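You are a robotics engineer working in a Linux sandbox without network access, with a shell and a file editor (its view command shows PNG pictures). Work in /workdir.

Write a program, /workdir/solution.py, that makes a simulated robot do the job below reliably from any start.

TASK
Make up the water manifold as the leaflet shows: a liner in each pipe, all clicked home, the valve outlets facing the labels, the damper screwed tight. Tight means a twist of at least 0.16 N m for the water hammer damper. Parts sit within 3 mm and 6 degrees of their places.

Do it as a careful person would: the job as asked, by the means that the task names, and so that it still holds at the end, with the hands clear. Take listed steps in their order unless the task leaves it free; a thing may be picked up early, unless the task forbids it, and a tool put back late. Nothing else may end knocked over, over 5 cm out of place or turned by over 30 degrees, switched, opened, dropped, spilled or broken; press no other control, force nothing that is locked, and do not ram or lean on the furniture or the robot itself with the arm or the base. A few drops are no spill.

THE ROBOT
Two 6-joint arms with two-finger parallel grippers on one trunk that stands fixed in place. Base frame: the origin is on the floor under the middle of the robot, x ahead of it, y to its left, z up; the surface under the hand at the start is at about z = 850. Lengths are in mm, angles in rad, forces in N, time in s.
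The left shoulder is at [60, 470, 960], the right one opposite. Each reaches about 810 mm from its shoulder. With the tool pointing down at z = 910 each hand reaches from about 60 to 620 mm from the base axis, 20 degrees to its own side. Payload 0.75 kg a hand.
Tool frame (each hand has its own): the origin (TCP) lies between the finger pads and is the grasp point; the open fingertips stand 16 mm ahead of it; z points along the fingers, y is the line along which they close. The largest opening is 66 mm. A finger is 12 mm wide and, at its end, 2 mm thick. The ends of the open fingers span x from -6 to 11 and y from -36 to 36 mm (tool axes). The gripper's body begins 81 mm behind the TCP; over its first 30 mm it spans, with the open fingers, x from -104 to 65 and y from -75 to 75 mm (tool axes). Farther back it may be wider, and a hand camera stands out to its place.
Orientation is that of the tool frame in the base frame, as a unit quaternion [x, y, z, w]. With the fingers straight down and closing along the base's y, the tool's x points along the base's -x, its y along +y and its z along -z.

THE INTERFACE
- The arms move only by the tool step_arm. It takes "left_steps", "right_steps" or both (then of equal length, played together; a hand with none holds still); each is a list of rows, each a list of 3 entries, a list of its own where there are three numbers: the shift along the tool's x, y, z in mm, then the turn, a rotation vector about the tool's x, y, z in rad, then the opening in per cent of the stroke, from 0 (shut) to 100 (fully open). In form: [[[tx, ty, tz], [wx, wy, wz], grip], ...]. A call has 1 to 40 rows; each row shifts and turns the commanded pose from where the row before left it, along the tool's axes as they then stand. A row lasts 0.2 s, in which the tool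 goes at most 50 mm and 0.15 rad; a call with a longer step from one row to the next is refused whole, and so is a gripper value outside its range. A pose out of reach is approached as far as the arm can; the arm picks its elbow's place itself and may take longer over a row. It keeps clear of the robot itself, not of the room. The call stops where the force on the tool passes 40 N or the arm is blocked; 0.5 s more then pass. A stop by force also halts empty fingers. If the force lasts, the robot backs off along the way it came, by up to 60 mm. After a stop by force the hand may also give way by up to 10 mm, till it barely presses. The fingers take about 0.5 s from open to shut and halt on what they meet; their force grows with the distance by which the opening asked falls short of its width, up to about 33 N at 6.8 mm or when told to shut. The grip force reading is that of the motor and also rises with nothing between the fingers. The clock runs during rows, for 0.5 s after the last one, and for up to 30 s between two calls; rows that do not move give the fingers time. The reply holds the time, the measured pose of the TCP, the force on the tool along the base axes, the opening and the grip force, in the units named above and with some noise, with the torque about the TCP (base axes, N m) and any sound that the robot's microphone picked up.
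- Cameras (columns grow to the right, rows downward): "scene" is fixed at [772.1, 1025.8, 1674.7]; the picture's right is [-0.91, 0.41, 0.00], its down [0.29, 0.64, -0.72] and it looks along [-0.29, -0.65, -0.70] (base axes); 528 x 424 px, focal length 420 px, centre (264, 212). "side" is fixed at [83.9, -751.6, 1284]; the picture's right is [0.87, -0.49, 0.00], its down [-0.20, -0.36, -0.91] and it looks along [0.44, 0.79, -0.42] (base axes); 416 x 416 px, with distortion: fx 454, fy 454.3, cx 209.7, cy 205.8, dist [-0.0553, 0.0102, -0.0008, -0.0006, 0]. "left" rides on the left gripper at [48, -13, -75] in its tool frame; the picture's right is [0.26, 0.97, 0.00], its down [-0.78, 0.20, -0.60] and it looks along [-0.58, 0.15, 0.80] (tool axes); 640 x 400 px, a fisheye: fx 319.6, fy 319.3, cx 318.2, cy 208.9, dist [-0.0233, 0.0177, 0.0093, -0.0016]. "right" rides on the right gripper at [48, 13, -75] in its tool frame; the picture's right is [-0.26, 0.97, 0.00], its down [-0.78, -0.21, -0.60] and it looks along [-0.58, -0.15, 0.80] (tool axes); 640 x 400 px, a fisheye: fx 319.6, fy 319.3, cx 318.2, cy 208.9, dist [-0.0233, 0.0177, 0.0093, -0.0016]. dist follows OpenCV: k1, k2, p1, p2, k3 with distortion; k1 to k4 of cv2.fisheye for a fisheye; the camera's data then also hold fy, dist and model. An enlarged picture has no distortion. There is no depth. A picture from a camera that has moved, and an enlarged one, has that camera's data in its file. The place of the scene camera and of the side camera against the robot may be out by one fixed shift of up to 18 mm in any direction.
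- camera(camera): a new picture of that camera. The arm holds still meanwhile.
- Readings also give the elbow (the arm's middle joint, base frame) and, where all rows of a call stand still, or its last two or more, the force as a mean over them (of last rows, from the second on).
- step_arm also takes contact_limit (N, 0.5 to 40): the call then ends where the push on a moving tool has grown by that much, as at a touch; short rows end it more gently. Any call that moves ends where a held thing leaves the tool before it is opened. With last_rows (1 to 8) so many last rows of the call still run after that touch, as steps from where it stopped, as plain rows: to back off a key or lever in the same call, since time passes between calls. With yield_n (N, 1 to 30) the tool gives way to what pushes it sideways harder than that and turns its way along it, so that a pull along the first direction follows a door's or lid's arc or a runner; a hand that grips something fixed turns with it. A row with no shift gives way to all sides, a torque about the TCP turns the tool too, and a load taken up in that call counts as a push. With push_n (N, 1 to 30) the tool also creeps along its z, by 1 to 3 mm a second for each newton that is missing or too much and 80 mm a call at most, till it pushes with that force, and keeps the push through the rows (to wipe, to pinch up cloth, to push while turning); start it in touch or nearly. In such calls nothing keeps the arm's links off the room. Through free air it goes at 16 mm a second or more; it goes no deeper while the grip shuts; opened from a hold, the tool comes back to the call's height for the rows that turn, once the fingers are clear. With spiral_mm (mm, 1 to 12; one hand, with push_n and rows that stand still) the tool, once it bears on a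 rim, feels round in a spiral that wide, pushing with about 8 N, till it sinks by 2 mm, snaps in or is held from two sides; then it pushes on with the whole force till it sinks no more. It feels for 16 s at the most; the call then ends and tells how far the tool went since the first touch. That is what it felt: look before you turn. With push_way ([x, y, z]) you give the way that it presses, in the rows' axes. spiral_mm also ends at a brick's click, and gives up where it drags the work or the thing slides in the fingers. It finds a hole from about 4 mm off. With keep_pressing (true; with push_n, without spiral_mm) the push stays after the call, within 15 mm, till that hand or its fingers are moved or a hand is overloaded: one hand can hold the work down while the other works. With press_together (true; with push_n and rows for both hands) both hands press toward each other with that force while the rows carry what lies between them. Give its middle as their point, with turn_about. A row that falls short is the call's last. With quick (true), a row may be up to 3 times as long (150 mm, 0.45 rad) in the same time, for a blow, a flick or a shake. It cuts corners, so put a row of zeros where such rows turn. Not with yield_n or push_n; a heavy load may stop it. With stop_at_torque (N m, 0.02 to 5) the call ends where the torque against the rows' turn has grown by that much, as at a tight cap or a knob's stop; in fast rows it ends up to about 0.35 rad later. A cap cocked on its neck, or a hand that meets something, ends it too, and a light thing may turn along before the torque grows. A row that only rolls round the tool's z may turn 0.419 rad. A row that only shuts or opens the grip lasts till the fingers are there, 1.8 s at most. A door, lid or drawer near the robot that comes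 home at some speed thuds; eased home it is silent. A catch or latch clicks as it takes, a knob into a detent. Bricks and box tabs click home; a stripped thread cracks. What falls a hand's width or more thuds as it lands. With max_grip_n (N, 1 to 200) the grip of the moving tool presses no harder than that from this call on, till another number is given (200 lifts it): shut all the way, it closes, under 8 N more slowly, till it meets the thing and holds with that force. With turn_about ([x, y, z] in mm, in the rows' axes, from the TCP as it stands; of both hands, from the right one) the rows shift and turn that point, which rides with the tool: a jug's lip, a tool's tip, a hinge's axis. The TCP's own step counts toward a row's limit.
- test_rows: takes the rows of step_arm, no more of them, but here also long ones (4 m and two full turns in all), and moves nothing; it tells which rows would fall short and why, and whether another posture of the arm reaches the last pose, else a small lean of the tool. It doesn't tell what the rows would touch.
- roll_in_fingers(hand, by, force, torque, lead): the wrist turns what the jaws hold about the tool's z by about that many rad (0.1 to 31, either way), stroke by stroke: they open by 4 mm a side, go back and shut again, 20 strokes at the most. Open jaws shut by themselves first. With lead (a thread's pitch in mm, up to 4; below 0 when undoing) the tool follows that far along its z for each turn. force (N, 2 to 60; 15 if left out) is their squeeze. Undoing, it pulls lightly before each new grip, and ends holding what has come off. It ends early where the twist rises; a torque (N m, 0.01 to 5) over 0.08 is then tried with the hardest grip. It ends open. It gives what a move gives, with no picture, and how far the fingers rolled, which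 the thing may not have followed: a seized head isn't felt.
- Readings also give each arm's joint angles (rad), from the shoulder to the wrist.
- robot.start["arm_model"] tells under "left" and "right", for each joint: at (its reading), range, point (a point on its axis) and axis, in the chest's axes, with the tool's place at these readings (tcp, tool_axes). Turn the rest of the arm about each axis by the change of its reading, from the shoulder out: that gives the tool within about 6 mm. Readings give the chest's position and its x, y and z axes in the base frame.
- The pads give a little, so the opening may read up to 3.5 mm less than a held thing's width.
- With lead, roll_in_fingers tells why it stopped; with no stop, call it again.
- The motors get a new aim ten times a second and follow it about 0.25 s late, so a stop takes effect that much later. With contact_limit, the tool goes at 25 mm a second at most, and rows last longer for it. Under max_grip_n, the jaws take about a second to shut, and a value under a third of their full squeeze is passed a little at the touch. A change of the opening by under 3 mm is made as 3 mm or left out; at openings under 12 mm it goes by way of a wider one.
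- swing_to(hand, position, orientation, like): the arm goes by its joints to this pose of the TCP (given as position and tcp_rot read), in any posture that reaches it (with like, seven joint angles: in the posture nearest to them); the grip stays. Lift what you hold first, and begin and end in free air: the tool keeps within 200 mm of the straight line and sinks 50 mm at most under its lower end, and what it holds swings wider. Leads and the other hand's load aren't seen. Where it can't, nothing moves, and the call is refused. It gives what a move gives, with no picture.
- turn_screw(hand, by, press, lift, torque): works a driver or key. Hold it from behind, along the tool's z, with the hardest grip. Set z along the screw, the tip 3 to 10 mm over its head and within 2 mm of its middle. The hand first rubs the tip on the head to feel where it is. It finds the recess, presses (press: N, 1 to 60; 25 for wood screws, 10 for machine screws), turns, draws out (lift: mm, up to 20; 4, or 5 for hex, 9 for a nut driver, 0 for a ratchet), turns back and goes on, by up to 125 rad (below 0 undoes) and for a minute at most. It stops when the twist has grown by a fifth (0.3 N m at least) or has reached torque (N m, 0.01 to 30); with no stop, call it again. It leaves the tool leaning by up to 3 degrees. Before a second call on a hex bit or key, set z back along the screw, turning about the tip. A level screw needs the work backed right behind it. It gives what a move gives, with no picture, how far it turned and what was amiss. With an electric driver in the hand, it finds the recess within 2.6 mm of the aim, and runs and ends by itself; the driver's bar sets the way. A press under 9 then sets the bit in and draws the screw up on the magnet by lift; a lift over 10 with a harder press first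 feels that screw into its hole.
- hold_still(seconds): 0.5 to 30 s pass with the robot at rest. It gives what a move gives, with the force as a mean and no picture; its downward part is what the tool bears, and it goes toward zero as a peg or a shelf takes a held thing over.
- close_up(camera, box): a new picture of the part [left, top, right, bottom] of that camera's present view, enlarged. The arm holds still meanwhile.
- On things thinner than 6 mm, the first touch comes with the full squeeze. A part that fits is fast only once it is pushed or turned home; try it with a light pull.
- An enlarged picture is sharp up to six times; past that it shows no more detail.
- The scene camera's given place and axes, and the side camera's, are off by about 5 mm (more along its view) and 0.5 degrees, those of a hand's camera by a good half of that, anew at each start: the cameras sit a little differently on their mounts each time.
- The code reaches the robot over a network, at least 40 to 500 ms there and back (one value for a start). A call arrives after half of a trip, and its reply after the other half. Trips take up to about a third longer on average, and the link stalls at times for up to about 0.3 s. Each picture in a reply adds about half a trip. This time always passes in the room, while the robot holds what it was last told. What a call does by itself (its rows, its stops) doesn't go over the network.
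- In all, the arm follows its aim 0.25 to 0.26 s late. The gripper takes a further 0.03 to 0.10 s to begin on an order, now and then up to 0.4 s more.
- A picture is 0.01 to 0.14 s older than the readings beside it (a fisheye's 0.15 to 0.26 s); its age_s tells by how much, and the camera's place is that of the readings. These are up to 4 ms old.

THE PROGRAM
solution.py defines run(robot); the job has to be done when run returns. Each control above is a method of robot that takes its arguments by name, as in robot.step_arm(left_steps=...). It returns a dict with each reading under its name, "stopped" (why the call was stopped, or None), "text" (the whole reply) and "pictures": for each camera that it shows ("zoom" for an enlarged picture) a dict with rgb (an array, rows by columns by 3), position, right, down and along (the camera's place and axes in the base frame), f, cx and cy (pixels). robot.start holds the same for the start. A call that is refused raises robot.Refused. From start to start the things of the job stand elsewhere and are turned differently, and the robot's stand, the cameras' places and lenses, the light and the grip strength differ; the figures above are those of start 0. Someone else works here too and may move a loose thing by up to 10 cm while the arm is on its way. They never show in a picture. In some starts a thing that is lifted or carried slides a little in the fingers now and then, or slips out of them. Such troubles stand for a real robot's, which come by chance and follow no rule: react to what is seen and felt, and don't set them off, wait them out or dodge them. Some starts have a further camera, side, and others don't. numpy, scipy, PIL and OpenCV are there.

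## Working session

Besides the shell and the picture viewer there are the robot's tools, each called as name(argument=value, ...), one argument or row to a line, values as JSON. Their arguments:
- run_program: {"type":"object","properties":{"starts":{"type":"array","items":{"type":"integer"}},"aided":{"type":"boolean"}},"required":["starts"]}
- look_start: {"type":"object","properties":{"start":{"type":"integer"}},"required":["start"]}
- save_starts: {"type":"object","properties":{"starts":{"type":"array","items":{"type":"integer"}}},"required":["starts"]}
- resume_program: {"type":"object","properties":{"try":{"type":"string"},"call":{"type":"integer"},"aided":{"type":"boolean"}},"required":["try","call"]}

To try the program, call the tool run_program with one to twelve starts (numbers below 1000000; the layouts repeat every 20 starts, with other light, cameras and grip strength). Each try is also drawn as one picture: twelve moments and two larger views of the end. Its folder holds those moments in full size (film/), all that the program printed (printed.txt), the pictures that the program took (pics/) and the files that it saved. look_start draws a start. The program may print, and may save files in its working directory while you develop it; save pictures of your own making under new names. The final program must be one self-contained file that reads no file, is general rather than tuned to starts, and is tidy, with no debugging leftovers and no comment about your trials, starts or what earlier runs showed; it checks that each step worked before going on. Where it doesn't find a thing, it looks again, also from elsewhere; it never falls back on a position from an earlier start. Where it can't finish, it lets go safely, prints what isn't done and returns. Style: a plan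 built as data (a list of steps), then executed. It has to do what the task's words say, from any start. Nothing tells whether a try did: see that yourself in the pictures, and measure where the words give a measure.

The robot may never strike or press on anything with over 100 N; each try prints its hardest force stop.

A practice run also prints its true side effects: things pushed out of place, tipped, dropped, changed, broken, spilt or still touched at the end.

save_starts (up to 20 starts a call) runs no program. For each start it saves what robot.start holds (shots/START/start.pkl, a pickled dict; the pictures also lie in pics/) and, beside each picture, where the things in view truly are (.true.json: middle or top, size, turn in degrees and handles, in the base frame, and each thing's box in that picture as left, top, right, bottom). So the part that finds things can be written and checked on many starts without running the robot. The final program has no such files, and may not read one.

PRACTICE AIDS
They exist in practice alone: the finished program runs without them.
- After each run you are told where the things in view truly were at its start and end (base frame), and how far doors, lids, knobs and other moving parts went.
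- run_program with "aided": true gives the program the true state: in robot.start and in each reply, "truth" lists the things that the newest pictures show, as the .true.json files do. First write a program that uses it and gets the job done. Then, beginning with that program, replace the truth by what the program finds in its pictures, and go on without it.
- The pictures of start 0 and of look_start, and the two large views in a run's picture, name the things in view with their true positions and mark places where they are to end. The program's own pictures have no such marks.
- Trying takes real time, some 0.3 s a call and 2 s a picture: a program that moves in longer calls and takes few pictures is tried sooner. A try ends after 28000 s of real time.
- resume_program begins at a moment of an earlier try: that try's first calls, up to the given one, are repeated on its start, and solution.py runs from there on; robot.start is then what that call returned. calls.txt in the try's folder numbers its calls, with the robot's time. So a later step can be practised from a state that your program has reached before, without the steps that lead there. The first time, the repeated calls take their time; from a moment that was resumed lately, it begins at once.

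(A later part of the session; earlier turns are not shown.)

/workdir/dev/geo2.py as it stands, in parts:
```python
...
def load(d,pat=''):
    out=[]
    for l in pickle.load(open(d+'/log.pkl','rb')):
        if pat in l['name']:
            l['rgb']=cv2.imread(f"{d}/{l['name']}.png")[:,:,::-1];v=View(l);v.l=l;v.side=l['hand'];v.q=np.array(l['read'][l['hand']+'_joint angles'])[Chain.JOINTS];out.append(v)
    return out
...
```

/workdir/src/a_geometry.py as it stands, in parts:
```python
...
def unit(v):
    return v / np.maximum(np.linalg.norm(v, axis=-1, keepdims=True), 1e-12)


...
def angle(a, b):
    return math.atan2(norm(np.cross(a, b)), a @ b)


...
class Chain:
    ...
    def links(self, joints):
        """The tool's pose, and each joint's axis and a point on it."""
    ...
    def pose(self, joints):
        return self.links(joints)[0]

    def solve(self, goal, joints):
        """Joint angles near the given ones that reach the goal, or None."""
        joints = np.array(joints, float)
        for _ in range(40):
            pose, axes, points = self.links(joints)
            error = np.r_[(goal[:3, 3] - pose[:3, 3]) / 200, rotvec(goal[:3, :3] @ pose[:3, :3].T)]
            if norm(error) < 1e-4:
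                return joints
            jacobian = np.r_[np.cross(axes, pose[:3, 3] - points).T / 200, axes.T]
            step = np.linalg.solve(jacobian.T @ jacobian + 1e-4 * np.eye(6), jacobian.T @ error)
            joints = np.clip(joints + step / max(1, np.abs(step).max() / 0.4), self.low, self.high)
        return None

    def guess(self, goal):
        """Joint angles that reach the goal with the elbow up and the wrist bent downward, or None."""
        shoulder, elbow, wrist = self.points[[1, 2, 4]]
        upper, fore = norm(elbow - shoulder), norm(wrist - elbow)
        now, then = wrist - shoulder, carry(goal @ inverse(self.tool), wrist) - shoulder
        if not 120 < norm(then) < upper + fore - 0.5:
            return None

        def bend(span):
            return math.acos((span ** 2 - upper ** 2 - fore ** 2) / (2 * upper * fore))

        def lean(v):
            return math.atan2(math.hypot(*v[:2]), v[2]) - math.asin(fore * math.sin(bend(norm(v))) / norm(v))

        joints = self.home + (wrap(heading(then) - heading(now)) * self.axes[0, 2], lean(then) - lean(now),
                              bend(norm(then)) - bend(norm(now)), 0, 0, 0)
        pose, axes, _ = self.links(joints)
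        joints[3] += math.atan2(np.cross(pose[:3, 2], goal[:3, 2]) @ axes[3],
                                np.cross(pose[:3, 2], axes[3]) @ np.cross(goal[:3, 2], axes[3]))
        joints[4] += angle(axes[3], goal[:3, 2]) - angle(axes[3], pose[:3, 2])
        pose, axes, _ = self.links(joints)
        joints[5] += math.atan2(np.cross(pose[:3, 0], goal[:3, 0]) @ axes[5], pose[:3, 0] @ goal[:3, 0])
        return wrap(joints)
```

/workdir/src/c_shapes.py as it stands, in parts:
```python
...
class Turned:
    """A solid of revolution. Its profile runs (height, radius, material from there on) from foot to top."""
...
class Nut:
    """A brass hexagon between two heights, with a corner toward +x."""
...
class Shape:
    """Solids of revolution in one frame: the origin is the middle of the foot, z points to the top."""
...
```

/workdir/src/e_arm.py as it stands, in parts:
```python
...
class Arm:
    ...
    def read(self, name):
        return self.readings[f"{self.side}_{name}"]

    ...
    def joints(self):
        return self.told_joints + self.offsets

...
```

```bash
cd /workdir; cat src/c_shapes.py src/d_bench.py src/e_arm.py; cat dev/lib.py dev/t_ik.py
```

```text
# ---------------------------------------------------------------- shapes

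# Tone of each material (see View.tones) against that of the bench's wood, and how far it can be relied on.
MATERIALS = {
    "wood": (vec(0, 0, 0), 1.0),
    "white": (vec(0.25, -0.25, -0.5), 1.0),
    "grey": (vec(-0.45, -0.3, -0.6), 0.9),
    "steel": (vec(-0.1, -0.3, -0.6), 0.6),
    "mirror": (vec(-0.3, 0, 0), 0.2),
    "brass": (vec(-0.3, 0.4, 1.6), 0.8),
    "dark": (vec(-1.2, -0.3, -0.5), 0.9),
    "bore": (vec(-0.8, 0.7, 1.2), 0.8),
    "red": (vec(-0.5, 2.6, 0.6), 1.0),
    "blue": (vec(-0.4, -1.8, -2.6), 1.0),
    "green": (vec(-0.4, -2.4, -0.6), 1.0),
    "yellow": (vec(-0.1, 0, 1.5), 1.0),
}


def cue(inner, outer):
    """What an edge from one material to another should look like; outer None is any background."""
    if outer is None:
        return 0.4 * cue(inner, "wood")
    (first, a), (second, b) = MATERIALS[inner], MATERIALS[outer]
    return unit(second - first) * min(a, b)


class Turned:
    """A solid of revolution. Its profile runs (height, radius, material from there on) from foot to top."""

    def __init__(self, profile, place=np.eye(4), rough=()):
        self.place = place
        self.height, self.radius = np.array([p[:2] for p in profile], float).T
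        self.materials = [p[2] for p in profile[:-1]]
        self.rough = set(rough)     # faces that are not truly round and give no outline
        self.normals = unit(np.c_[np.diff(self.height), -np.diff(self.radius)])     # (radial, axial)

    def blocks(self, points, eye):
        """Whether the solid lies between each point and the eye (both in the part's frame)."""
        back = inverse(self.place)
        p, d = carry(back, points)[:, None], unit(carry(back, eye) - carry(back, points))[:, None]
        z0, z1, r0, r1 = self.height[:-1], self.height[1:], self.radius[:-1], self.radius[1:]
        flat = np.abs(z1 - z0) < 1e-6
        slope = (r1 - r0) / np.where(flat, 1, z1 - z0)
        here, rate = r0 + slope * (p[..., 2] - z0), slope * d[..., 2]
        a = (d[..., :2] ** 2).sum(-1) - rate ** 2
        b = (p[..., :2] * d[..., :2]).sum(-1) - here * rate
        root = b ** 2 - a * ((p[..., :2] ** 2).sum(-1) - here ** 2)
        hit = np.zeros(root.shape, bool)
        for sign in (-1, 1):
            t = (-b + sign * np.sqrt(np.maximum(root, 0))) / np.where(np.abs(a) < 1e-9, 1e-9, a)
            z = p[..., 2] + t * d[..., 2]
            hit |= ~flat & (root > 0) & (t > 0) & ((z - z0) * (z - z1) < 0)
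        t = (z0 - p[..., 2]) / np.where(np.abs(d[..., 2]) < 1e-9, 1e-9, d[..., 2])
        reach = np.linalg.norm(p[..., :2] + t[..., None] * d[..., :2], axis=-1)
        return (hit | flat & (t > 0) & ((reach - r0) * (reach - r1) < 0)).any(1)

    def edges(self, eye, behind, pitch):
        """Outline and material borders as seen from the eye, hidden or not, with a lift off the surface."""
        eye = carry(inverse(self.place), eye)
        rows = []
        for i, (radial, axial) in enumerate(self.normals):
            z0, z1, r0, r1 = *self.height[i:i + 2], *self.radius[i:i + 2]
            cosine = (radial * r0 + axial * (z0 - eye[2])) / (radial * math.hypot(*eye[:2]) + 1e-9)
            if i in self.rough or radial < 0.1 or abs(cosine) >= 1:
                continue
            count = int(math.hypot(z1 - z0, r1 - r0) / pitch)
            share = (np.arange(count)[:, None] + 0.5) / max(count, 1)
            for sign in (-1, 1):
                a = heading(eye) + sign * math.acos(cosine)
                out = vec(math.cos(a), math.sin(a), 0)
                line, normal = out * (r1 - r0) + Z * (z1 - z0), out * radial + Z * axial
                rows.append(np.c_[out * r0 + Z * z0 + share * line,
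                                  np.tile(np.r_[line, normal, cue(self.materials[i], behind), normal], (count, 1))])
        for i in range(1, len(self.normals)):
            if i in self.rough or i - 1 in self.rough:
                continue
            a = np.arange(0.05, 2 * math.pi, pitch / self.radius[i])
            out = np.c_[np.cos(a), np.sin(a), 0 * a]
            ring = out * self.radius[i] + Z * self.height[i]
            lower, upper = (out * n[0] + Z * n[1] for n in self.normals[i - 1:i + 1])
            sight = unit(eye - ring)
            front, then = (lower * sight).sum(1) > 0.03, (upper * sight).sum(1) > 0.03
            before, after = self.materials[i - 1:i + 1]
            onward = np.cross(upper + lower, np.cross(Z, out))
            hollow = min(self.normals[i - 1][0], self.normals[i][0]) < -0.1
            convex = self.normals[i - 1][0] * self.normals[i][1] - self.normals[i - 1][1] * self.normals[i][0] > 0
            cases = [(front & then & (before != after), onward, cue(before, after)),
                     (front & ~then & convex, upper + lower, cue(before, after if hollow else behind)),
                     (~front & then & convex, upper + lower, cue(after, before if hollow else behind))]
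            for keep, outward, look in cases:
                rows.append(np.c_[ring, np.cross(Z, out), outward, np.tile(look, (len(a), 1)), unit(upper + lower)][keep])
        rows = np.vstack(rows)
        axes = self.place[:3, :3].T
        return carry(self.place, rows[:, :3]), rows[:, 3:6] @ axes, rows[:, 6:9] @ axes, rows[:, 9:12], rows[:, 12:] @ axes

    def skin(self, pitch):
        """Points spread over the surface, with their normals and materials."""
        points, normals, names = [], [], []
        for i, (radial, axial) in enumerate(self.normals):
            z0, z1, r0, r1 = *self.height[i:i + 2], *self.radius[i:i + 2]
            count = round(math.hypot(z1 - z0, r1 - r0) / pitch)
            for share in (np.arange(count) + 0.5) / max(count, 1):
                r = r0 + share * (r1 - r0)
                a = np.arange(0, 2 * math.pi, pitch / r)
                out = np.c_[np.cos(a), np.sin(a), 0 * a]
                points.append(out * r + Z * (z0 + share * (z1 - z0)))
                normals.append(out * radial + Z * axial)
                names += [self.materials[i]] * len(a)
        return carry(self.place, np.vstack(points)), np.vstack(normals) @ self.place[:3, :3].T, np.array(names)


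class Nut:
    """A brass hexagon between two heights, with a corner toward +x."""

    def __init__(self, low, high, corner):
        self.low, self.high = low, high
        a = np.arange(6) * math.pi / 3
        self.corners = np.c_[np.cos(a), np.sin(a), 0 * a] * corner
        self.faces = np.c_[np.cos(a + math.pi / 6), np.sin(a + math.pi / 6), 0 * a]
        self.planes = np.r_[np.c_[self.faces, np.full(6, corner * math.cos(math.pi / 6))],
                            [(0, 0, 1, high), (0, 0, -1, -low)]]

    def blocks(self, points, eye):
        return crosses(self.planes, eye, points)

    def edges(self, eye, behind, pitch):
        rows = []
        front = self.planes[:, :3] @ eye > self.planes[:, 3]
        for i in range(6):
            low, high, onward = self.corners[i] + Z * self.low, self.corners[i] + Z * self.high, self.corners[(i + 1) % 6] - self.corners[i]
            for start, line, other in ((low, high - low, (i - 1) % 6), (high, onward, 6), (low, onward, 7)):
                if front[i] or front[other]:
                    lift = unit(self.planes[i, :3] + self.planes[other, :3])
                    look = cue("brass", behind) if front[i] != front[other] else np.zeros(3)
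                    share = np.linspace(0.1, 0.9, int(norm(line) / pitch))[:, None]
                    rows.append(np.c_[start + share * line, np.tile(np.r_[line, lift, look, lift], (len(share), 1))])
        return np.split(np.vstack(rows), 5, axis=1)

    def skin(self, pitch):
        u, v = np.mgrid[0.1:1:0.2, self.low + pitch / 2:self.high:pitch].reshape(2, -1, 1)
        points = [self.corners[i] * (1 - u) + self.corners[(i + 1) % 6] * u + Z * v for i in range(6)]
        return np.vstack(points), np.repeat(self.faces, len(u), 0), np.full(6 * len(u), "brass")


def crosses(planes, eye, points):
    """Whether the line from the eye to each point passes through the convex solid n . p <= d."""
    rate = (points - eye) @ planes[:, :3].T
    t = (planes[:, 3] - planes[:, :3] @ eye) / np.where(np.abs(rate) < 1e-9, 1e-9, rate)
    return np.where(rate < 0, t, 0).max(1, initial=0) < np.where(rate >= 0, t, 1).min(1, initial=1)


class Shape:
    """Solids of revolution in one frame: the origin is the middle of the foot, z points to the top."""

    def __init__(self, *solids, behind="wood", pitch=1.3):
        self.solids, self.behind, self.pitch = solids, behind, pitch
        self.length, self.radius = solids[0].height.max(), solids[0].radius.max()
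        self.middle = Z * self.length / 2
        self.skin = [np.concatenate(part) for part in zip(*(s.skin(1.6) for s in solids))]

    def aloft(self):
        """The same shape against an unknown background."""
        return Shape(*self.solids, behind=None, pitch=self.pitch)

    def hides(self, points, eye):
        return np.any([solid.blocks(points, eye) for solid in self.solids], axis=0)

    def edges(self, eye):
        parts = zip(*(solid.edges(eye, self.behind, self.pitch) for solid in self.solids))
        points, tangents, outwards, cues, lifts = (np.concatenate(part) for part in parts)
        seen = ~self.hides(points + 0.08 * lifts, eye)
        return points[seen], tangents[seen], outwards[seen], cues[seen]


FINGERTIP = 16.0
# A finger as planes (n, d) with n . p <= d inside, in tool axes with y counted outward from the pad.
FINGER = np.array([(0, 0, 1, 17.2), (0, -1, -0.07, -0.1), (0, 1, 0.47, 10.0), (0, 1, 0, 27.5),
                   (-1, 0, 0.42, 12.0), (1, 0, 0.33, 13.6), (0, 0, -1, 72.0)])


def behind_fingers(eye, points, opening):
    """Whether a finger lies between the eye and each point (tool axes)."""
    return np.any([crosses(FINGER, eye * (1, sign, 1) - Y * opening / 2, points * (1, sign, 1) - Y * opening / 2)
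                   for sign in (1, -1)], axis=0)


def pipe_shape(length, colour, rim):
    return Shape(Turned([(0, 0, "dark"), (0, 5.6, rim), (0, 6.9, colour), (0.6, 7.5, colour), (21.7, 7.5, "dark"),
                         (23.1, 7.5, colour), (length - 0.6, 7.5, colour), (length, 6.9, rim), (length, 5.6, "dark"),
                         (length, 0, None)]), pitch=1.0)


def wheel_shape(colour):
    return Shape(Turned([(0, 0, "dark"), (0, 3.4, colour), (0, 8, colour), (10, 8, colour), (10, 14.5, colour),
                         (11.7, 16.45, colour), (20.8, 16.45, colour), (22.7, 15.2, colour), (22.7, 0, None)]))


SOCKET = [(20, 0, "dark"), (20, 7.65, "dark"), (1.2, 7.65, "white"), (0, 9.2, "white"), (0, 12.3, "white"),
          (3, 12.9, "white"), (14, 12.9, "white"), (17, 12.4, "white")]
OUTLET_HEIGHT = 34.8
SHAPES = {
    "damper": Shape(Turned([(0, 0, "brass"), (0, 6.3, "brass"), (1, 7.25, "brass"), (13, 7.25, "brass"),
                            (23, 7.25, "brass"), (23, 13, "steel"), (29, 16, "steel"), (79, 16, "steel"),
                            (84, 12, "steel"), (86, 6, "steel"), (86, 0, None)]), Nut(13, 23, 15)),
    "short pipe": pipe_shape(84, "grey", "white"),
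    "long pipe": pipe_shape(128, "grey", "white"),
    "pipe stub": pipe_shape(58, "red", "red"),
    "liner": Shape(Turned([(0, 0, "mirror"), (0, 4.4, "mirror"), (1.6, 5.25, "mirror"), (25, 5.25, "mirror"),
                           (25, 7.05, "mirror"), (26.7, 7.05, "steel"), (26.7, 4.25, "dark"), (26.7, 0, None)]), pitch=0.8),
    "stop end": Shape(Turned(SOCKET + [(27.9, 12.4, "white"), (31.9, 8.8, "white"), (31.9, 0, None)])),
    "valve": Shape(Turned(SOCKET + [(45.9, 12.4, "white"), (49.9, 8.8, "white"), (49.9, 3.2, "brass"),
                                    (59.8, 3.2, "brass"), (61.3, 2.2, "brass"), (61.3, 0, None)]),
                   Turned([(8, 0, "white"), (8, 8.45, "white"), (19.3, 8.45, "brass"), (19.3, 10.3, "brass"),
                           (29.2, 10.3, "brass"), (29.2, 6.5, "dark"), (29.2, 0, None)],
                          frame(turn(Y * math.pi / 2), Z * OUTLET_HEIGHT))),
    "blue wheel": wheel_shape("blue"),
    "green wheel": wheel_shape("green"),
    "yellow wheel": wheel_shape("yellow"),
}

PORT_PITCH = 60.0
PORT_TOP = 75.0
LABEL_AT = vec(-44.0, 0, 18.2)
LABEL_HALF = vec(7.5, 25.0, 0)
PORTS = {"sink": 2, "washer": 1, "dishes": 0, "spare": -1, "damper": -2}
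LABEL_COLOURS = {"sink": "blue", "washer": "green", "dishes": "yellow", "spare": "white", "damper": "white"}


class Manifold:
    """The labels and port mouths. The origin is on the bench under the middle port, the labels lie toward -x."""

    middle = vec(-20, 0, 45)

    def __init__(self):
        rows = []
        for name, index in PORTS.items():
            for across, along, count in ((X, Y, 24), (-X, Y, 24), (Y, X, 8), (-Y, X, 8)):
                share = np.linspace(-0.9, 0.9, count)[:, None]
                points = LABEL_AT + Y * index * PORT_PITCH + (across + along * share) * LABEL_HALF
                rows.append(np.c_[points, np.tile(np.r_[along, across, cue(LABEL_COLOURS[name], "wood")], (count, 1))])
        self.labels = np.vstack(rows)
        collet = [(60, 12.5, "brass"), (72, 12.5, "brass"), (72, 11.55, "white"), (75, 11.55, "white"),
                  (75, 9.2, "white"), (73.8, 7.65, "white"), (72, 7.65, "bore"), (60, 7.65, None)]
        self.collet = Shape(Turned(collet, rough=[0]), behind=None, pitch=1.8)

    def edges(self, eye):
        parts = [np.split(self.labels, 4, axis=1)]
        for index in (2, 1, 0, -1):
            points, *rest = self.collet.edges(eye - Y * index * PORT_PITCH)
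            parts.append([points + Y * index * PORT_PITCH, *rest])
        return [np.concatenate(part) for part in zip(*parts)]


# ---------------------------------------------------------------- what stands in the way

def box_points(low, high, pitch):
    """Points on the faces of a box."""
    grid = np.stack(np.meshgrid(*(np.linspace(a, b, max(2, round((b - a) / pitch) + 1)) for a, b in zip(low, high))), -1)
    points = grid.reshape(-1, 3)
    return points[((points == low) | (points == high)).any(1)]


def finger_points():
    rows = []
    for z in (16, 12, 8, 4, 0, -5, -10, -16, -22, -30, -38, -46, -56, -68):
        back = FINGERTIP - z
        for x in np.linspace(max(-3.5 - 0.42 * back, -30), min(7 + 0.3 * back, 27), 3 + int(back) // 14):
            rows += [(x, y, z) for y in np.linspace(0.07 * back, min(1 + 0.47 * back, 26), 2 + int(back) // 25)]
    return np.array(rows)


FINGER_POINTS = finger_points()
BODY_POINTS = np.vstack([box_points((-42, -78, -100), (28, 78, -72), 11),      # rail
                         box_points((38, -28, -94), (65, 28, -68), 10),        # camera
                         box_points((-122, -26, -140), (-42, 26, -94), 13),    # bracket opposite the camera
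                         box_points((-40, -36, -230), (28, 36, -100), 24)])    # wrist


def hand_points(opening):
    finger = FINGER_POINTS + Y * opening / 2
    return np.vstack([finger, finger * (1, -1, 1), BODY_POINTS])


class Relief:
    """How high things stand over each spot of the bench."""

    CELL = 2.0
    CORNER = vec(-100, -900)

    def __init__(self, level):
        self.level = level
        self.heights = np.full((550, 950), level, np.float32)

    def copy(self):
        other = Relief(self.level)
        other.heights = self.heights.copy()
        return other

    def cells(self, points):
        index = np.rint((np.asarray(points)[..., :2] - self.CORNER) / self.CELL).astype(int)
        return np.clip(index[..., 0], 0, 549), np.clip(index[..., 1], 0, 949)

    def add_points(self, points):
        np.maximum.at(self.heights, self.cells(points), points[:, 2].astype(np.float32))

    def add_slab(self, corners, top, outside=False):
        mask = np.zeros(self.heights.shape, np.uint8)
        cv2.fillPoly(mask, [np.c_[self.cells(corners)[::-1]].astype(np.int32)], 1)
        covered = (mask > 0) != outside
        self.heights[covered] = np.maximum(self.heights[covered], top)

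    def grown(self, margin):
        """The relief with everything wider by the margin."""
        other, size = Relief(self.level), 2 * round(margin / self.CELL) + 1
        other.heights = cv2.dilate(self.heights, cv2.getStructuringElement(cv2.MORPH_ELLIPSE, (size, size)))
        return other

    def gap(self, points):
        """The least height of the points over what is under them."""
        return float((points[..., 2] - self.heights[self.cells(points)]).min())


# ---------------------------------------------------------------- one arm

STROKE = 66.0
STILL = [0.0, 0.0, 0.0]


class Arm:
    """An arm with its camera. Poses are true ones: the readings corrected by the calibration."""

    def __init__(self, robot, side, readings):
        self.robot, self.side, self.readings = robot, side, readings
        self.chain = Chain(robot.start, side)
        self.offsets = np.zeros(6)      # true joint angles less the read ones
        self.twist = np.zeros(6)        # true seat of the camera against the told one
        self.lens = robot.start["pictures"][side]
        self.seat = inverse(self.told) @ View(self.lens).told
        self.grip = 100.0

    def read(self, name):
        return self.readings[f"{self.side}_{name}"]

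    def call(self, control, **arguments):
        reply = getattr(self.robot, control)(**arguments)
        self.readings.update({k: v for k, v in reply.items() if k != "pictures"})
        return reply

    @property
    def told(self):
        return frame(Rotation.from_quat(self.read("tcp_rot")).as_matrix(), self.read("position"))

    @property
    def told_joints(self):
        return np.array(self.read("joint angles"))[Chain.JOINTS]

    @property
    def joints(self):
        return self.told_joints + self.offsets

    @property
    def pose(self):
        return self.correction(self.told_joints) @ self.told

    @property
    def opening(self):
        return self.read("opening")

    @property
    def mount(self):
        return self.seat @ from_twist(self.twist)

    def correction(self, told_joints):
        return self.chain.pose(told_joints + self.offsets) @ inverse(self.chain.pose(told_joints))

    def reach(self, goal):
        """Joint angles for the goal with the elbow up and the wrist bent, clear of the joints' ends, or None."""
        joints = self.chain.guess(goal)
        if joints is None or not self.comfortable(joints):
            return None
        return joints

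    def comfortable(self, joints):
        inside = np.all((joints > self.chain.low + 0.12) & (joints < self.chain.high - 0.12))
        return bool(inside and joints[2] > 0.33 and joints[4] > 0.22)

    # -- pictures

    def lens_view(self, tool=None):
        """The wide view's geometry with the tool at the given pose."""
        view = View(self.lens, (self.pose if tool is None else tool) @ self.mount)
        view.hand = (view.pose @ inverse(self.mount), self.opening)
        return view

    def place_view(self, view):
        view.pose = self.correction(view.joints) @ view.told @ from_twist(self.twist)
        view.hand = (view.pose @ inverse(self.mount), view.opening)
        return view

    def picture(self, points=None, border=0.0):
        """A wide picture, or an enlarged one of the given points and border mm around them."""
        if points is None:
            picture = self.call("camera", camera=self.side)["pictures"][self.side]
        else:
            lens = self.lens_view()
            pixels = lens.project(points)
            border = max(border * lens.scale_at(np.mean(points, 0)), 24 - np.ptp(pixels, axis=0).max() / 2)
            low = np.clip(pixels.min(0) - border, 0, lens.size - 40)
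            high = np.clip(pixels.max(0) + border, low + 40, lens.size)
            picture = self.call("close_up", camera=self.side, box=[int(v) for v in (*low, *high)])["pictures"]["zoom"]
        view = View(picture)
        view.arm, view.joints, view.opening = self, self.told_joints, self.opening
        return self.place_view(view)

    # -- motion

    def play(self, rows, **options):
        """Send rows (twists of the tool); the reply of the last call made."""
        steps = [[row[3:].tolist(), row[:3].tolist(), self.grip] for row in rows]
        for first in range(0, len(steps), 40):
            reply = self.call("step_arm", **{f"{self.side}_steps": steps[first:first + 40]}, **options)
            if reply["stopped"]:
                break
        return reply

    def rows_through(self, waypoints, speed=45.0):
        """Rows that take the arm by its joints through the waypoints, starting and ending gently."""
        here, joints = self.told, self.told_joints
        error = here @ inverse(self.chain.pose(joints))
        path = [joints] + [w - self.offsets for w in waypoints]
        dense = np.vstack([np.linspace(a, b, 2 + int(np.abs(b - a).max() / 0.02))[:-1] for a, b in zip(path, path[1:])] + [path[-1]])
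        poses = [error @ self.chain.pose(q) for q in dense]
        steps = np.array([to_twist(inverse(a) @ b) for a, b in zip(poses, poses[1:])])
        effort = np.maximum(np.linalg.norm(steps[:, 3:], axis=1) / speed, np.linalg.norm(steps[:, :3], axis=1) / 0.135)
        along = np.r_[0, np.cumsum(effort + 1e-9)]
        count = math.ceil(along[-1] + (1 if along[-1] > 1 else 0))
        shares = np.r_[0.5, np.ones(count - 2), 0.5] if count > 2 else np.ones(count)
        marks = np.cumsum(shares) / shares.sum() * along[-1]
        stops = [here] + [error @ self.chain.pose([np.interp(m, along, column) for column in dense.T]) for m in marks]
        return [to_twist(inverse(a) @ b) for a, b in zip(stops, stops[1:])]

    def follow(self, waypoints, speed=45.0, rest=1, **options):
        return self.play(self.rows_through(waypoints, speed) + [np.zeros(6)] * rest, **options)

    def line_to(self, goal):
        """Waypoints along the straight line to the goal, or None where it leaves the arm's reach."""
        start, joints, waypoints = self.pose, self.joints, []
        for share in np.linspace(0, 1, 2 + int(norm(goal[:3, 3] - start[:3, 3]) / 12))[1:]:
            joints = self.chain.solve(blend(start, goal, share), joints)
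            if joints is None:
                return None
            waypoints.append(joints)
        return waypoints

    def glide(self, goal, speed=25.0, rest=1, **options):
        waypoints = self.line_to(goal)
        if waypoints is None:
            raise Trouble("out of reach")
        return self.follow(waypoints, speed, rest, **options)

    def set_opening(self, width, **options):
        self.grip = float(np.clip(100 * width / STROKE, 0, 100))
        return self.play([np.zeros(6)], **options)
"""loads the sources as one module"""
import glob as _g
for _f in sorted(_g.glob('/workdir/src/*.py')):
    exec(compile(open(_f).read(),_f,'exec'),globals())
from geo2 import *
import time
for n in (0,15):
  st=pickle.load(open(f'shots/{n}/start.pkl','rb'));rng=np.random.default_rng(0)
  for h in('left','right'):
    K=Chain(st,h);E=[];t=time.time()
    for i in range(300):
        q=rng.uniform([-.5,-.6,.3,-2,.2,-3],[2,1,2.3,2,2.1,3]);g=K.guess(K.pose(q))
        if g is not None: E.append(np.abs(g-q).max())
    print(h,len(E),np.percentile(E,[50,90,99,100])*100,(time.time()-t)/300)
```

View /workdir/start0/pics/000_scene.png

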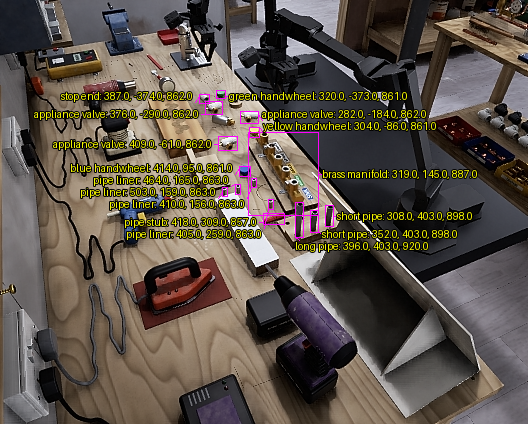

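```bash
cd /workdir; cat dev/geo2.py dev/cal1.py dev/fing.py dev/mont.py; cat solution.py; python3 - <<'E'
import pickle,numpy as np
np.set_printoptions(precision=3,suppress=True,linewidth=150)
st=pickle.load(open('shots/0/start.pkl','rb'))
for h in ('left','right'):
    for k,v in st['arm_model'][h].items(): print(h,k,v)
print([k for k in st])
E
```

```text
"""joint fit of shape numbers and per-view poses"""
import sys,pickle;sys.path.insert(0,'/workdir/dev')
from lib import *
from mont import mont
from scipy.spatial import cKDTree
np.set_printoptions(linewidth=200,suppress=True,precision=2)
def shape_fit(make,g,gs,groups,levels=(.7,.5,.4,.3,.2,.2,.2)):
    g=np.array(g,float);g0=g.copy();n=len(g)
    for lv in levels:
        H=np.diag(1/np.array(gs,float)**2);b=-H@(g-g0);sup=[];sh=make(g);shs=[make(g+np.eye(n)[i]*.02) for i in range(n)]
        for gr in groups:
            views,pose,prior=gr[:3]
            if len(gr)==3: gr.append(pose.copy())
            f=fit_edges(views,sh,pose,prior,0,max(lv,.26),gr[3]);gr[1]=pose=f.pose;sup.append(f.support)
            Js=[];rs=[];ws=[]
            for v in views:
                o=Outline(v,sh,pose)
                if len(o.points)<6: continue
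                w=max(lv*v.scale_at(pose[:3,3]),.9);J=o.jacobian(o.normals);eye=carry(inverse(pose),v.eye);cols=[]
                for s2 in shs:
                    P2=s2.edges(eye)[0];dd,k=cKDTree(P2).query(o.points);dP=(P2[k]-o.points)*(dd<.3)[:,None]
                    cols.append(np.clip((J[:,3:]*dP).sum(1)/.02,-3*np.linalg.norm(J[:,3:],axis=1),3*np.linalg.norm(J[:,3:],axis=1)))
                pl,wt=o.edges_near(2.5*w+1,reading_step(w/1.5));pull=wt*np.exp(-.5*(pl/w)**2);t=pull.sum(1)
                Js.append(np.c_[J,np.array(cols).T]/w);rs.append((pull*pl).sum(1)/(t+1e-9)/w);ws.append(t/(t+.15)*np.minimum(t,1)/2)
            if not Js: continue
            J=np.vstack(Js);r=np.concatenate(rs);ww=np.concatenate(ws);A=J.T@(J*ww[:,None]);c=J.T@(ww*r);A[:6,:6]+=prior;c[:6]-=prior@to_twist(inverse(gr[3])@pose)
            Ai=np.linalg.inv(A[:6,:6]);H=H+A[6:,6:]-A[6:,:6]@Ai@A[:6,6:];b=b+c[6:]-A[6:,:6]@Ai@c[:6]
        g=g+np.linalg.solve(H,b)
    print('g',g,'\nsd',np.sqrt(np.diag(np.linalg.inv(H))),'\nsupport',np.array(sup))
    return g
def overlay(v,shape,pose,im=None,col=(255,0,255)):
    im=np.ascontiguousarray(v.rgb[:,:,::-1]).copy() if im is None else im
    for u in Outline(v,shape,pose).pixels:
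        cv2.circle(im,(int(round(u[0]*16)),int(round(u[1]*16))),20,col,-1,cv2.LINE_AA,4)
    return im
def load(d,pat=''):
    out=[]
    for l in pickle.load(open(d+'/log.pkl','rb')):
        if pat in l['name']:
            l['rgb']=cv2.imread(f"{d}/{l['name']}.png")[:,:,::-1];v=View(l);v.l=l;v.side=l['hand'];v.q=np.array(l['read'][l['hand']+'_joint angles'])[Chain.JOINTS];out.append(v)
    return out
def tw(M): return to_twist(M)*[57.3,57.3,57.3,1,1,1]
from geo2 import *
def calibrate(views,K,M0,extra=False,floor=(.08,.2)):
    meas=[]
    for v in views:
        cov=np.linalg.inv(v.fit.information+spread(10,50))*2
        cam=inverse(v.fit.pose)@v.pose
        # floor noise about the camera
        Rr,p=cam[:3,:3],cam[:3,3];S=np.array([[0,-p[2],p[1]],[p[2],0,-p[0]],[-p[1],p[0],0]]);Ad=np.block([[Rr,np.zeros((3,3))],[S@Rr,Rr]])
        cov=cov+Ad@np.linalg.inv(spread(*floor))@Ad.T
        T,ax,pt=K[v.side].links(v.q)
        meas.append((v,cam,np.linalg.cholesky(np.linalg.inv(cov)).T,inverse(T)@v.told))
    def un(x): return frame(turn(Z*x[3]*DEG),x[:3]),{'left':x[4:22],'right':x[22:40]}
    def pred(x,v,loc):
        y=un(x)[1][v.side];dq=y[:6].copy()
        if extra: dq=dq+y[12:18]*v.extra
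        return K[v.side].pose(v.q+dq*DEG)@loc@from_twist(y[6:12]*[DEG,DEG,DEG,1,1,1])
    def res(x):
        M=un(x)[0];r=[W@to_twist(cam@inverse(pred(x,v,loc))@M) for v,cam,W,loc in meas]
        pr=np.r_[[1/2]*6,[1/.3]*3,[1/2.5]*3,[1/.5]*6]
        return np.r_[np.concatenate(r),x[4:]*np.tile(pr,2),(x[2]-850)/3]
    s=least_squares(res,np.r_[M0[:3,3],heading(M0[:3,0])/DEG,np.zeros(36)],loss='soft_l1',f_scale=2)
    M=un(s.x)[0];print('M',s.x[:4],'cost',s.cost/len(views));print(s.x[4:22]);print(s.x[22:])
    E=np.array([tw(cam@inverse(pred(s.x,v,loc))@M@frame(None,[0,0,0])) for v,cam,W,loc in meas])
    print('rms',np.sqrt(np.median(E**2,0))*1.48)
    return s.x,E
if __name__=='__main__':
  for n,M0,ds in((0,frame(turn(Z*-5*DEG),[328,144,850]),[('runs/006_start0',''),('runs/007_start0','man'),('runs/005_start0','port')]),(9,frame(None,[344,130,850]),[('runs/006_start9','')])):
    st=pickle.load(open(f'shots/{n}/start.pkl','rb'));K={h:Chain(st,h) for h in('left','right')}
    off={0:dict(left=vec(0.59,0.34,-0.74,-2.37,2.08,-1.37),right=vec(1.59,0.22,-0.07,-3.39,0.23,2.37)),9:dict(left=vec(1.27,0.73,-0.42,-3.01,0.05,-0.53),right=vec(-0.72,-0.14,0.38,1.15,0.23,0.86))}[n]
    V=[];MAN=Manifold()
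    for d,pat in ds:
        for v in load(d,pat):
            v.pose=K[v.side].pose(v.q+off[v.side]*DEG)@inverse(K[v.side].pose(v.q))@v.told
            v.fit=fit_edges([v],MAN,M0,spread(1.5,8),12,2)
            T,ax,pt=K[v.side].links(v.q);F=vec(*v.l['read'][v.side+'_contact_force']);tq=vec(*v.l['read'][v.side+'_torque'])
            v.extra=np.cross(ax,T[:3,3]-pt)@F/1000+ax@tq
            if v.fit.support>.6 and v.fit.count>200: V.append(v)
    print(len(V),[sum(v.side==h for v in V) for h in K]);print('joint torque sd',np.std([v.extra for v in V],0))
    x,E=calibrate(V,K,M0);np.save(f'dev/cal{n}.npy',x)
    calibrate(V,K,M0,True)
    if n==0: print(E[-20:])
from geo2 import *
st=pickle.load(open('shots/0/start.pkl','rb'));K={h:Chain(st,h) for h in('left','right')};x=np.load('dev/cal0.npy');Yp={'left':x[4:22],'right':x[22:]}
def corr(h,q): return K[h].pose(q+Yp[h][:6]*DEG)@inverse(K[h].pose(q))
def tool(l,h):
    r=l['read'];q=np.array(r[h+'_joint angles'])[Chain.JOINTS]
    return corr(h,q)@frame(Rotation.from_quat(r[h+'_tcp_rot']).as_matrix(),r[h+'_position'])
def calib(v): v.pose=corr(v.side,v.q)@v.told@from_twist(Yp[v.side][6:12]*[DEG,DEG,DEG,1,1,1]);return v
if __name__=='__main__':
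    V=[calib(v) for v in load('runs/007_start0','hand')]
    outs=[]
    for k,(ax,val) in ((3,(0,0)),(1,(1,0)),(4,(1,0))):
        v=V[k];T=tool(v.l,'left');s=.35
        a,b=np.meshgrid(np.arange(-110,90,s),np.arange(-190,30,s))
        P=np.zeros(a.shape+(3,));P[...,ax]=a;P[...,2]=b;P[...,1-ax]=val
        px=v.project(carry(T,P)).astype(np.float32)
        o=cv2.remap(np.ascontiguousarray(v.rgb[:,:,::-1]),px,None,cv2.INTER_CUBIC);o=(255*(o/255)**.5).astype(np.uint8)
        for g in range(-100,90,20): cv2.line(o,(int((g+110)/s),0),(int((g+110)/s),999),(0,255,0) if g else (0,0,255))
        for g in range(-180,30,20): cv2.line(o,(0,int((g+190)/s)),(999,int((g+190)/s)),(0,255,0) if g else (0,0,255))
        outs.append(o);print(v.l['name'],carry(inverse(T),v.eye),v.l['read']['left_opening'])
    mont(outs,'v/m.png',3)
import sys,cv2,numpy as np,os
def mont(files,out,cols=3,scale=1.0):
    ims=[]
    for f in files:
        i=cv2.imread(f) if isinstance(f,str) else f
        if scale!=1: i=cv2.resize(i,None,fx=scale,fy=scale,interpolation=cv2.INTER_AREA if scale<1 else cv2.INTER_CUBIC)
        if isinstance(f,str): cv2.putText(i,os.path.basename(f)[:-4],(3,14),0,.5,(0,255,255),1)
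        ims.append(i)
    h=max(i.shape[0] for i in ims);w=max(i.shape[1] for i in ims)
    o=np.zeros((-(-len(ims)//cols)*h,cols*w,3),np.uint8)
    for k,i in enumerate(ims): o[k//cols*h:k//cols*h+i.shape[0],k%cols*w:k%cols*w+i.shape[1]]=i
    cv2.imwrite(out,o)
if __name__=='__main__':
    mont(sys.argv[3:],'/workdir/v/m.png',int(sys.argv[1]),float(sys.argv[2]))
import sys; sys.path.insert(0,'/workdir/dev')
from x import *
from kin import *
def run(robot):
    x=X(robot)
    pickle.dump({k:v for k,v in robot.start.items() if k!='pictures'},open('start.pkl','wb'))
    KK={h:Kin(robot.start,h) for h in('left','right')}
    OFF={'left':np.radians([0.59,0.34,-0.74,-2.37,2.08,-1.37]),'right':np.radians([1.59,0.22,-0.07,-3.39,0.23,2.37])}
    def corr(h,q): return KK[h].fk(q+OFF[h])@inv(KK[h].fk(q))
    def q_(h): return A(x.r[h+'_joint angles'])[IDX]
    def go(h,T):
        q=KK[h].ik(T,q_(h)+OFF[h])
        if q is None: print('no ik');return False
        x.go(h,KK[h].fk(q-OFF[h]));x.step(h,[[[0,0,0],[0,0,0],x.grip[h]]]);return True
    def zoom(h,P,half,tag):
        P=(inv(corr(h,q_(h)))@np.r_[P,1])[:3]
        u,v=project(x.campic(h),P)[0]
        half=min(half,u,v,640-u,400-v)
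        return x.zoom(h,[u-half,v-half,u+half,v+half],tag)
    def look(h,P,dist,yaw,pitch,half,tag,tilt=.25):
        R=Rz(yaw)@Ry(-pitch)@DOWN;sg=1 if h=='left' else -1
        d=R@A([-tilt,.05*sg,1]);d/=np.linalg.norm(d)
        if go(h,T_(R,A(P)-d*dist-R@A([48,-13*sg,-75]))): zoom(h,P,half,tag)
    M=T_(Rz(-3.6),[324,149.5,849])
    m=lambda *p:(M@np.r_[p,1])[:3]
    go('right',T_(DOWN,[300,-350,1100]))
    for yaw,pitch in((0,0),(0,25),(-50,20),(50,20),(0,-20)):
        for yy in(-90,60):
            look('left',m(-18,yy,50),230,yaw,pitch,75,'man')
    for yaw,pitch in((0,-14),(0,35)):
        look('left',m(0,0,75),140,yaw,pitch,30,'port');look('left',m(0,-120,75),140,yaw,pitch,30,'dport')
    go('left',T_(DOWN,[380,160,1020]))
    for yaw,pitch in((0,-14),(-60,30),(0,0)):
        look('left',[464+2,165+4,863],160,yaw,pitch,30,'liner')
    look('left',[420,313,857],190,0,-14,40,'stub');look('left',[420,313,857],190,-40,10,40,'stub')
    go('left',T_(DOWN,[330,200,1100]))
    for yaw,pitch in((60,30),(40,20),(90,40),(0,-10)):
        look('left',[354,403,910],300,yaw,pitch,80,'rack')
    go('left',T_(DOWN,[300,300,1120]))
    go('right',T_(DOWN,[330,-300,1000]))
    for yaw,pitch in((0,-14),(0,30),(70,30),(-70,30)):
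        look('right',[376,-290,862],150,yaw,pitch,60,'valve')
    for yaw,pitch in((0,-14),(10,35)):
        look('right',[387,-374,862],140,yaw,pitch,40,'stop')
    for yaw,pitch in((0,-14),(0,45),(60,45)):
        look('right',[320,-373,862],140,yaw,pitch,40,'wheel')
    for yaw,pitch in((0,-14),(0,30),(70,20)):
        look('right',[380,-165,865],170,yaw,pitch,75,'damper')
    for yaw,pitch in((0,-14),(0,30)):
        look('right',[285,-288,865],170,yaw,pitch,60,'ring')
    # the left hand seen by the right camera
    for g,yaw in((100,0),(100,90),(100,45),(0,0),(0,90),(40,-45)):
        x.grip['left']=g
        go('left',T_(Rz(yaw)@DOWN,[330,60,1020]));x.hand('left',g)
        look('right',[330,60,1075],330,90,65,90,f'hand{g}_{yaw}',.35);x.cam('left',f'own{g}')
left at [1.0753, 0.42307, 0.0, 0.93218, -0.00017, 1.80258, 1.07024]
left range [[-3.05433, 3.05433], [-1.81514, 1.22173], [0.0, 0.0], [0.03491, 3.10669], [-3.05433, 3.05433], [-1.8326, 2.19911], [-3.05433, 3.05433]]
left point [[60.0, 470.0, -48.1], [60.0, 470.0, 0.0], [60.0, 470.0, 0.0], [144.4, 313.9, 249.1], [237.3, 142.0, 291.9], [283.7, 56.1, 313.3], [283.0, 57.6, 208.6]]
left axis [[0.0, 0.0, -1.0], [0.8797, 0.4755, 0.0], [0.0, 0.0, 0.0], [0.8797, 0.4755, 0.0], [-0.4645, 0.8593, -0.2139], [0.8797, 0.4756, 0.0002], [0.0075, -0.0143, 0.9999]]
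left slides [False, False, False, False, False, False, False]
left tcp [282.3, 58.9, 113.6]
left tool_axes [[-1.0, 0.0041, 0.0067], [0.0042, 0.9999, 0.0142], [-0.0067, 0.0142, -0.9999]]
right at [0.51295, 0.08622, 0.0, 1.41476, 0.00227, 1.65719, 0.50929]
right range [[-3.05433, 3.05433], [-1.81514, 1.22173], [0.0, 0.0], [0.03491, 3.10669], [-3.05433, 3.05433], [-1.8326, 2.19911], [-3.05433, 3.05433]]
right point [[60.0, -470.0, -48.0], [60.0, -470.0, 0.0], [60.0, -470.0, 0.0], [134.2, -428.2, 293.8], [308.1, -330.3, 307.7], [395.0, -281.3, 314.7], [393.3, -282.0, 209.9]]
right axis [[0.0, 0.0, 1.0], [-0.4908, 0.8713, 0.0], [0.0, 0.0, 0.0], [-0.4908, 0.8713, 0.0], [0.8692, 0.4896, 0.0697], [-0.4909, 0.8712, 0.0023], [-0.0156, -0.0061, -0.9999]]
right slides [False, False, False, False, False, False, False]
right tcp [391.9, -282.5, 115.0]
right tool_axes [[-0.9999, -0.003, 0.0148], [-0.0031, 1.0, -0.0061], [-0.0148, -0.0061, -0.9999]]
['stopped', 'text', 'clock', 'left_position', 'left_tcp_rot', 'left_contact_force', 'left_torque', 'left_opening', 'left_grasp_force', 'left_joint angles', 'left_elbow', 'right_position', 'right_tcp_rot', 'right_contact_force', 'right_torque', 'right_opening', 'right_grasp_force', 'right_joint angles', 'right_elbow', 'chest position', 'chest axes', 'pictures', 'arm_model']
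```

```bash
cd /workdir; python3 - <<'E'
import re
p='src/a_geometry.py';s=open(p).read()
s=s.replace('''        pose, axes, _ = self.links(joints)
        joints[3] += math.atan2(np.cross(pose[:3, 2], goal[:3, 2]) @ axes[3],
                                np.cross(pose[:3, 2], axes[3]) @ np.cross(goal[:3, 2], axes[3]))
        joints[4] += angle(axes[3], goal[:3, 2]) - angle(axes[3], pose[:3, 2])
''','''        pose, axes, points = self.links(joints)
        onward = unit(points[4] - points[3])
        joints[3] += math.atan2(np.cross(pose[:3, 2], goal[:3, 2]) @ axes[3],
                                np.cross(pose[:3, 2], onward) @ np.cross(goal[:3, 2], onward))
        joints[4] += angle(onward, goal[:3, 2]) - angle(onward, pose[:3, 2])
''')
open(p,'w').write(s)
p='src/c_shapes.py';s=open(p).read()
a=s.index('    "damper": Shape');b=s.index('    "short pipe"')
s=s[:a]+'''    "damper": Shape(Turned([(0, 0, "brass"), (0, 6.3, "brass"), (1, 7.3, "brass"), (11.9, 7.3, "brass"),
                            (21.9, 7.3, "brass"), (21.9, 12.25, "steel"), (25.5, 15.3, "steel"), (75.4, 15.3, "steel"),
                            (79.4, 11, "steel"), (82.8, 6.3, "steel"), (82.8, 0, None)]), Nut(11.9, 21.9, 14)),
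'''+s[b:]
open(p,'w').write(s)
E
python3 dev/t_ik.py; ls runs/007_start0/*.png | grep -E "rack|ring"; python3 dev/mont.py 3 0.8 $(ls runs/007_start0/*.png | grep -E "rack|ring")
```

```text
left 300 [  0.13   0.32 331.43 511.6 ] 0.00035633325576782225
right 300 [  0.11   0.26 340.14 574.11] 0.00035284678141276043
left 300 [  0.13   0.27 331.37 511.44] 0.0003536415100097656
right 300 [  0.13   0.26 339.9  574.  ] 0.00035475730895996095
runs/007_start0/020_rack.png
runs/007_start0/021_rack.png
runs/007_start0/022_rack.png
runs/007_start0/023_rack.png
runs/007_start0/036_ring.png
runs/007_start0/037_ring.png
```

View /workdir/v/m.png

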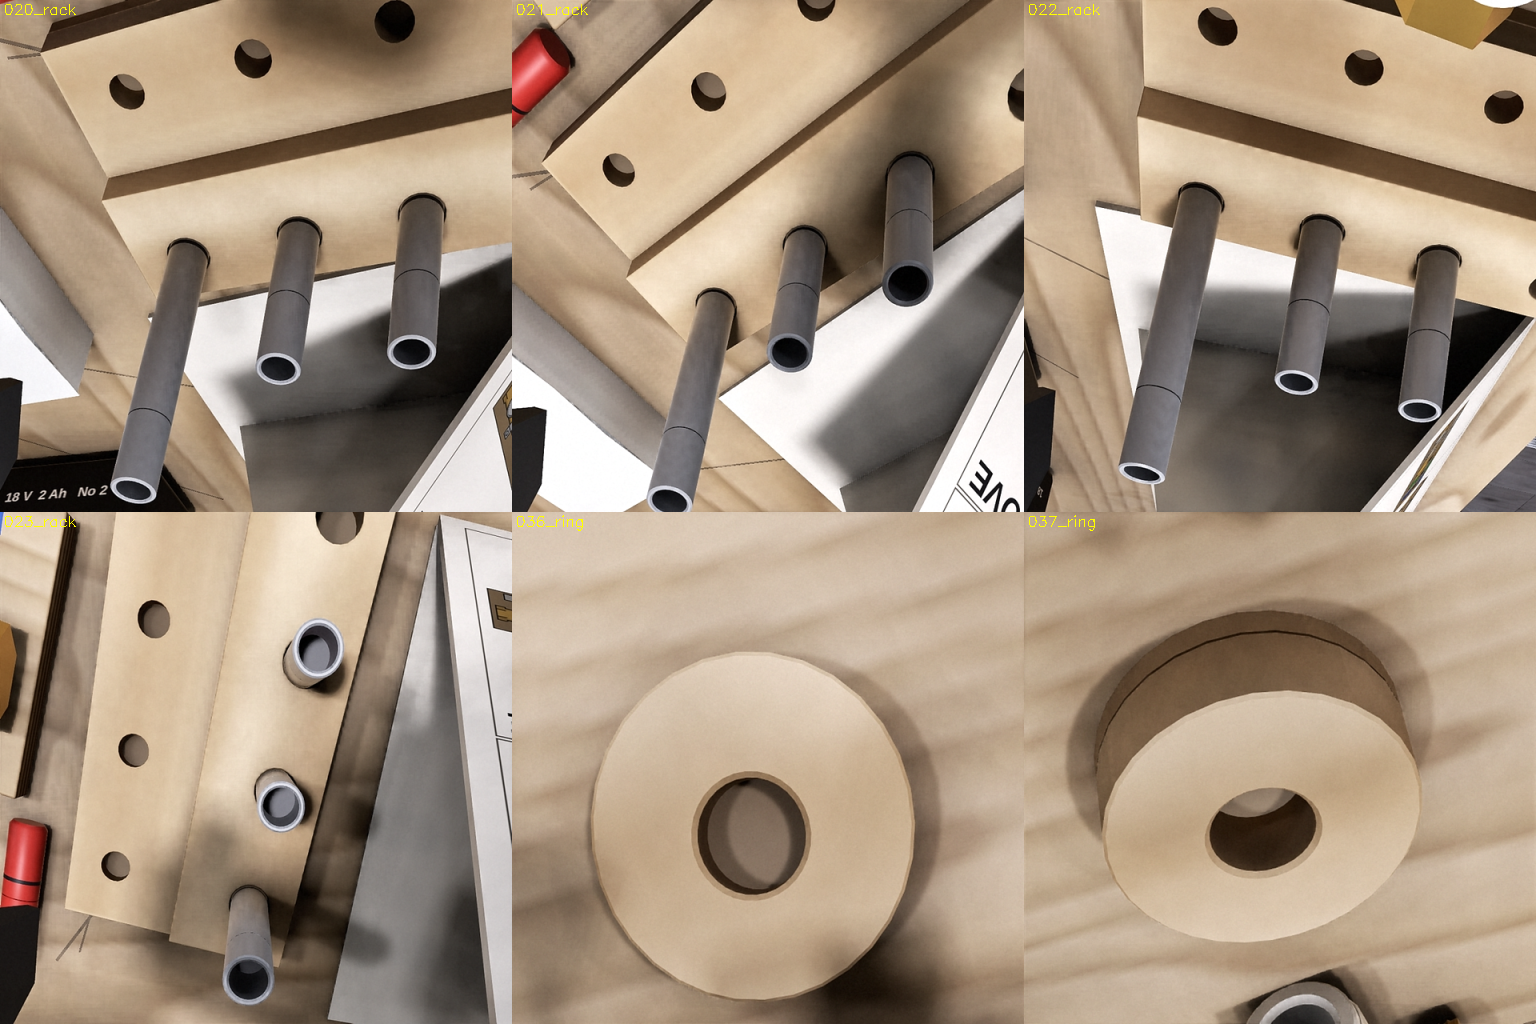

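```bash
cd /workdir; python3 dev/mont.py 4 0.7 $(for s in 0 1 2 3 5 6 7 8 9 10 11 12 13 14 15 16 17 18 19; do echo shots/$s/pics/000_left.png; done)
```

```text
(no output)
```

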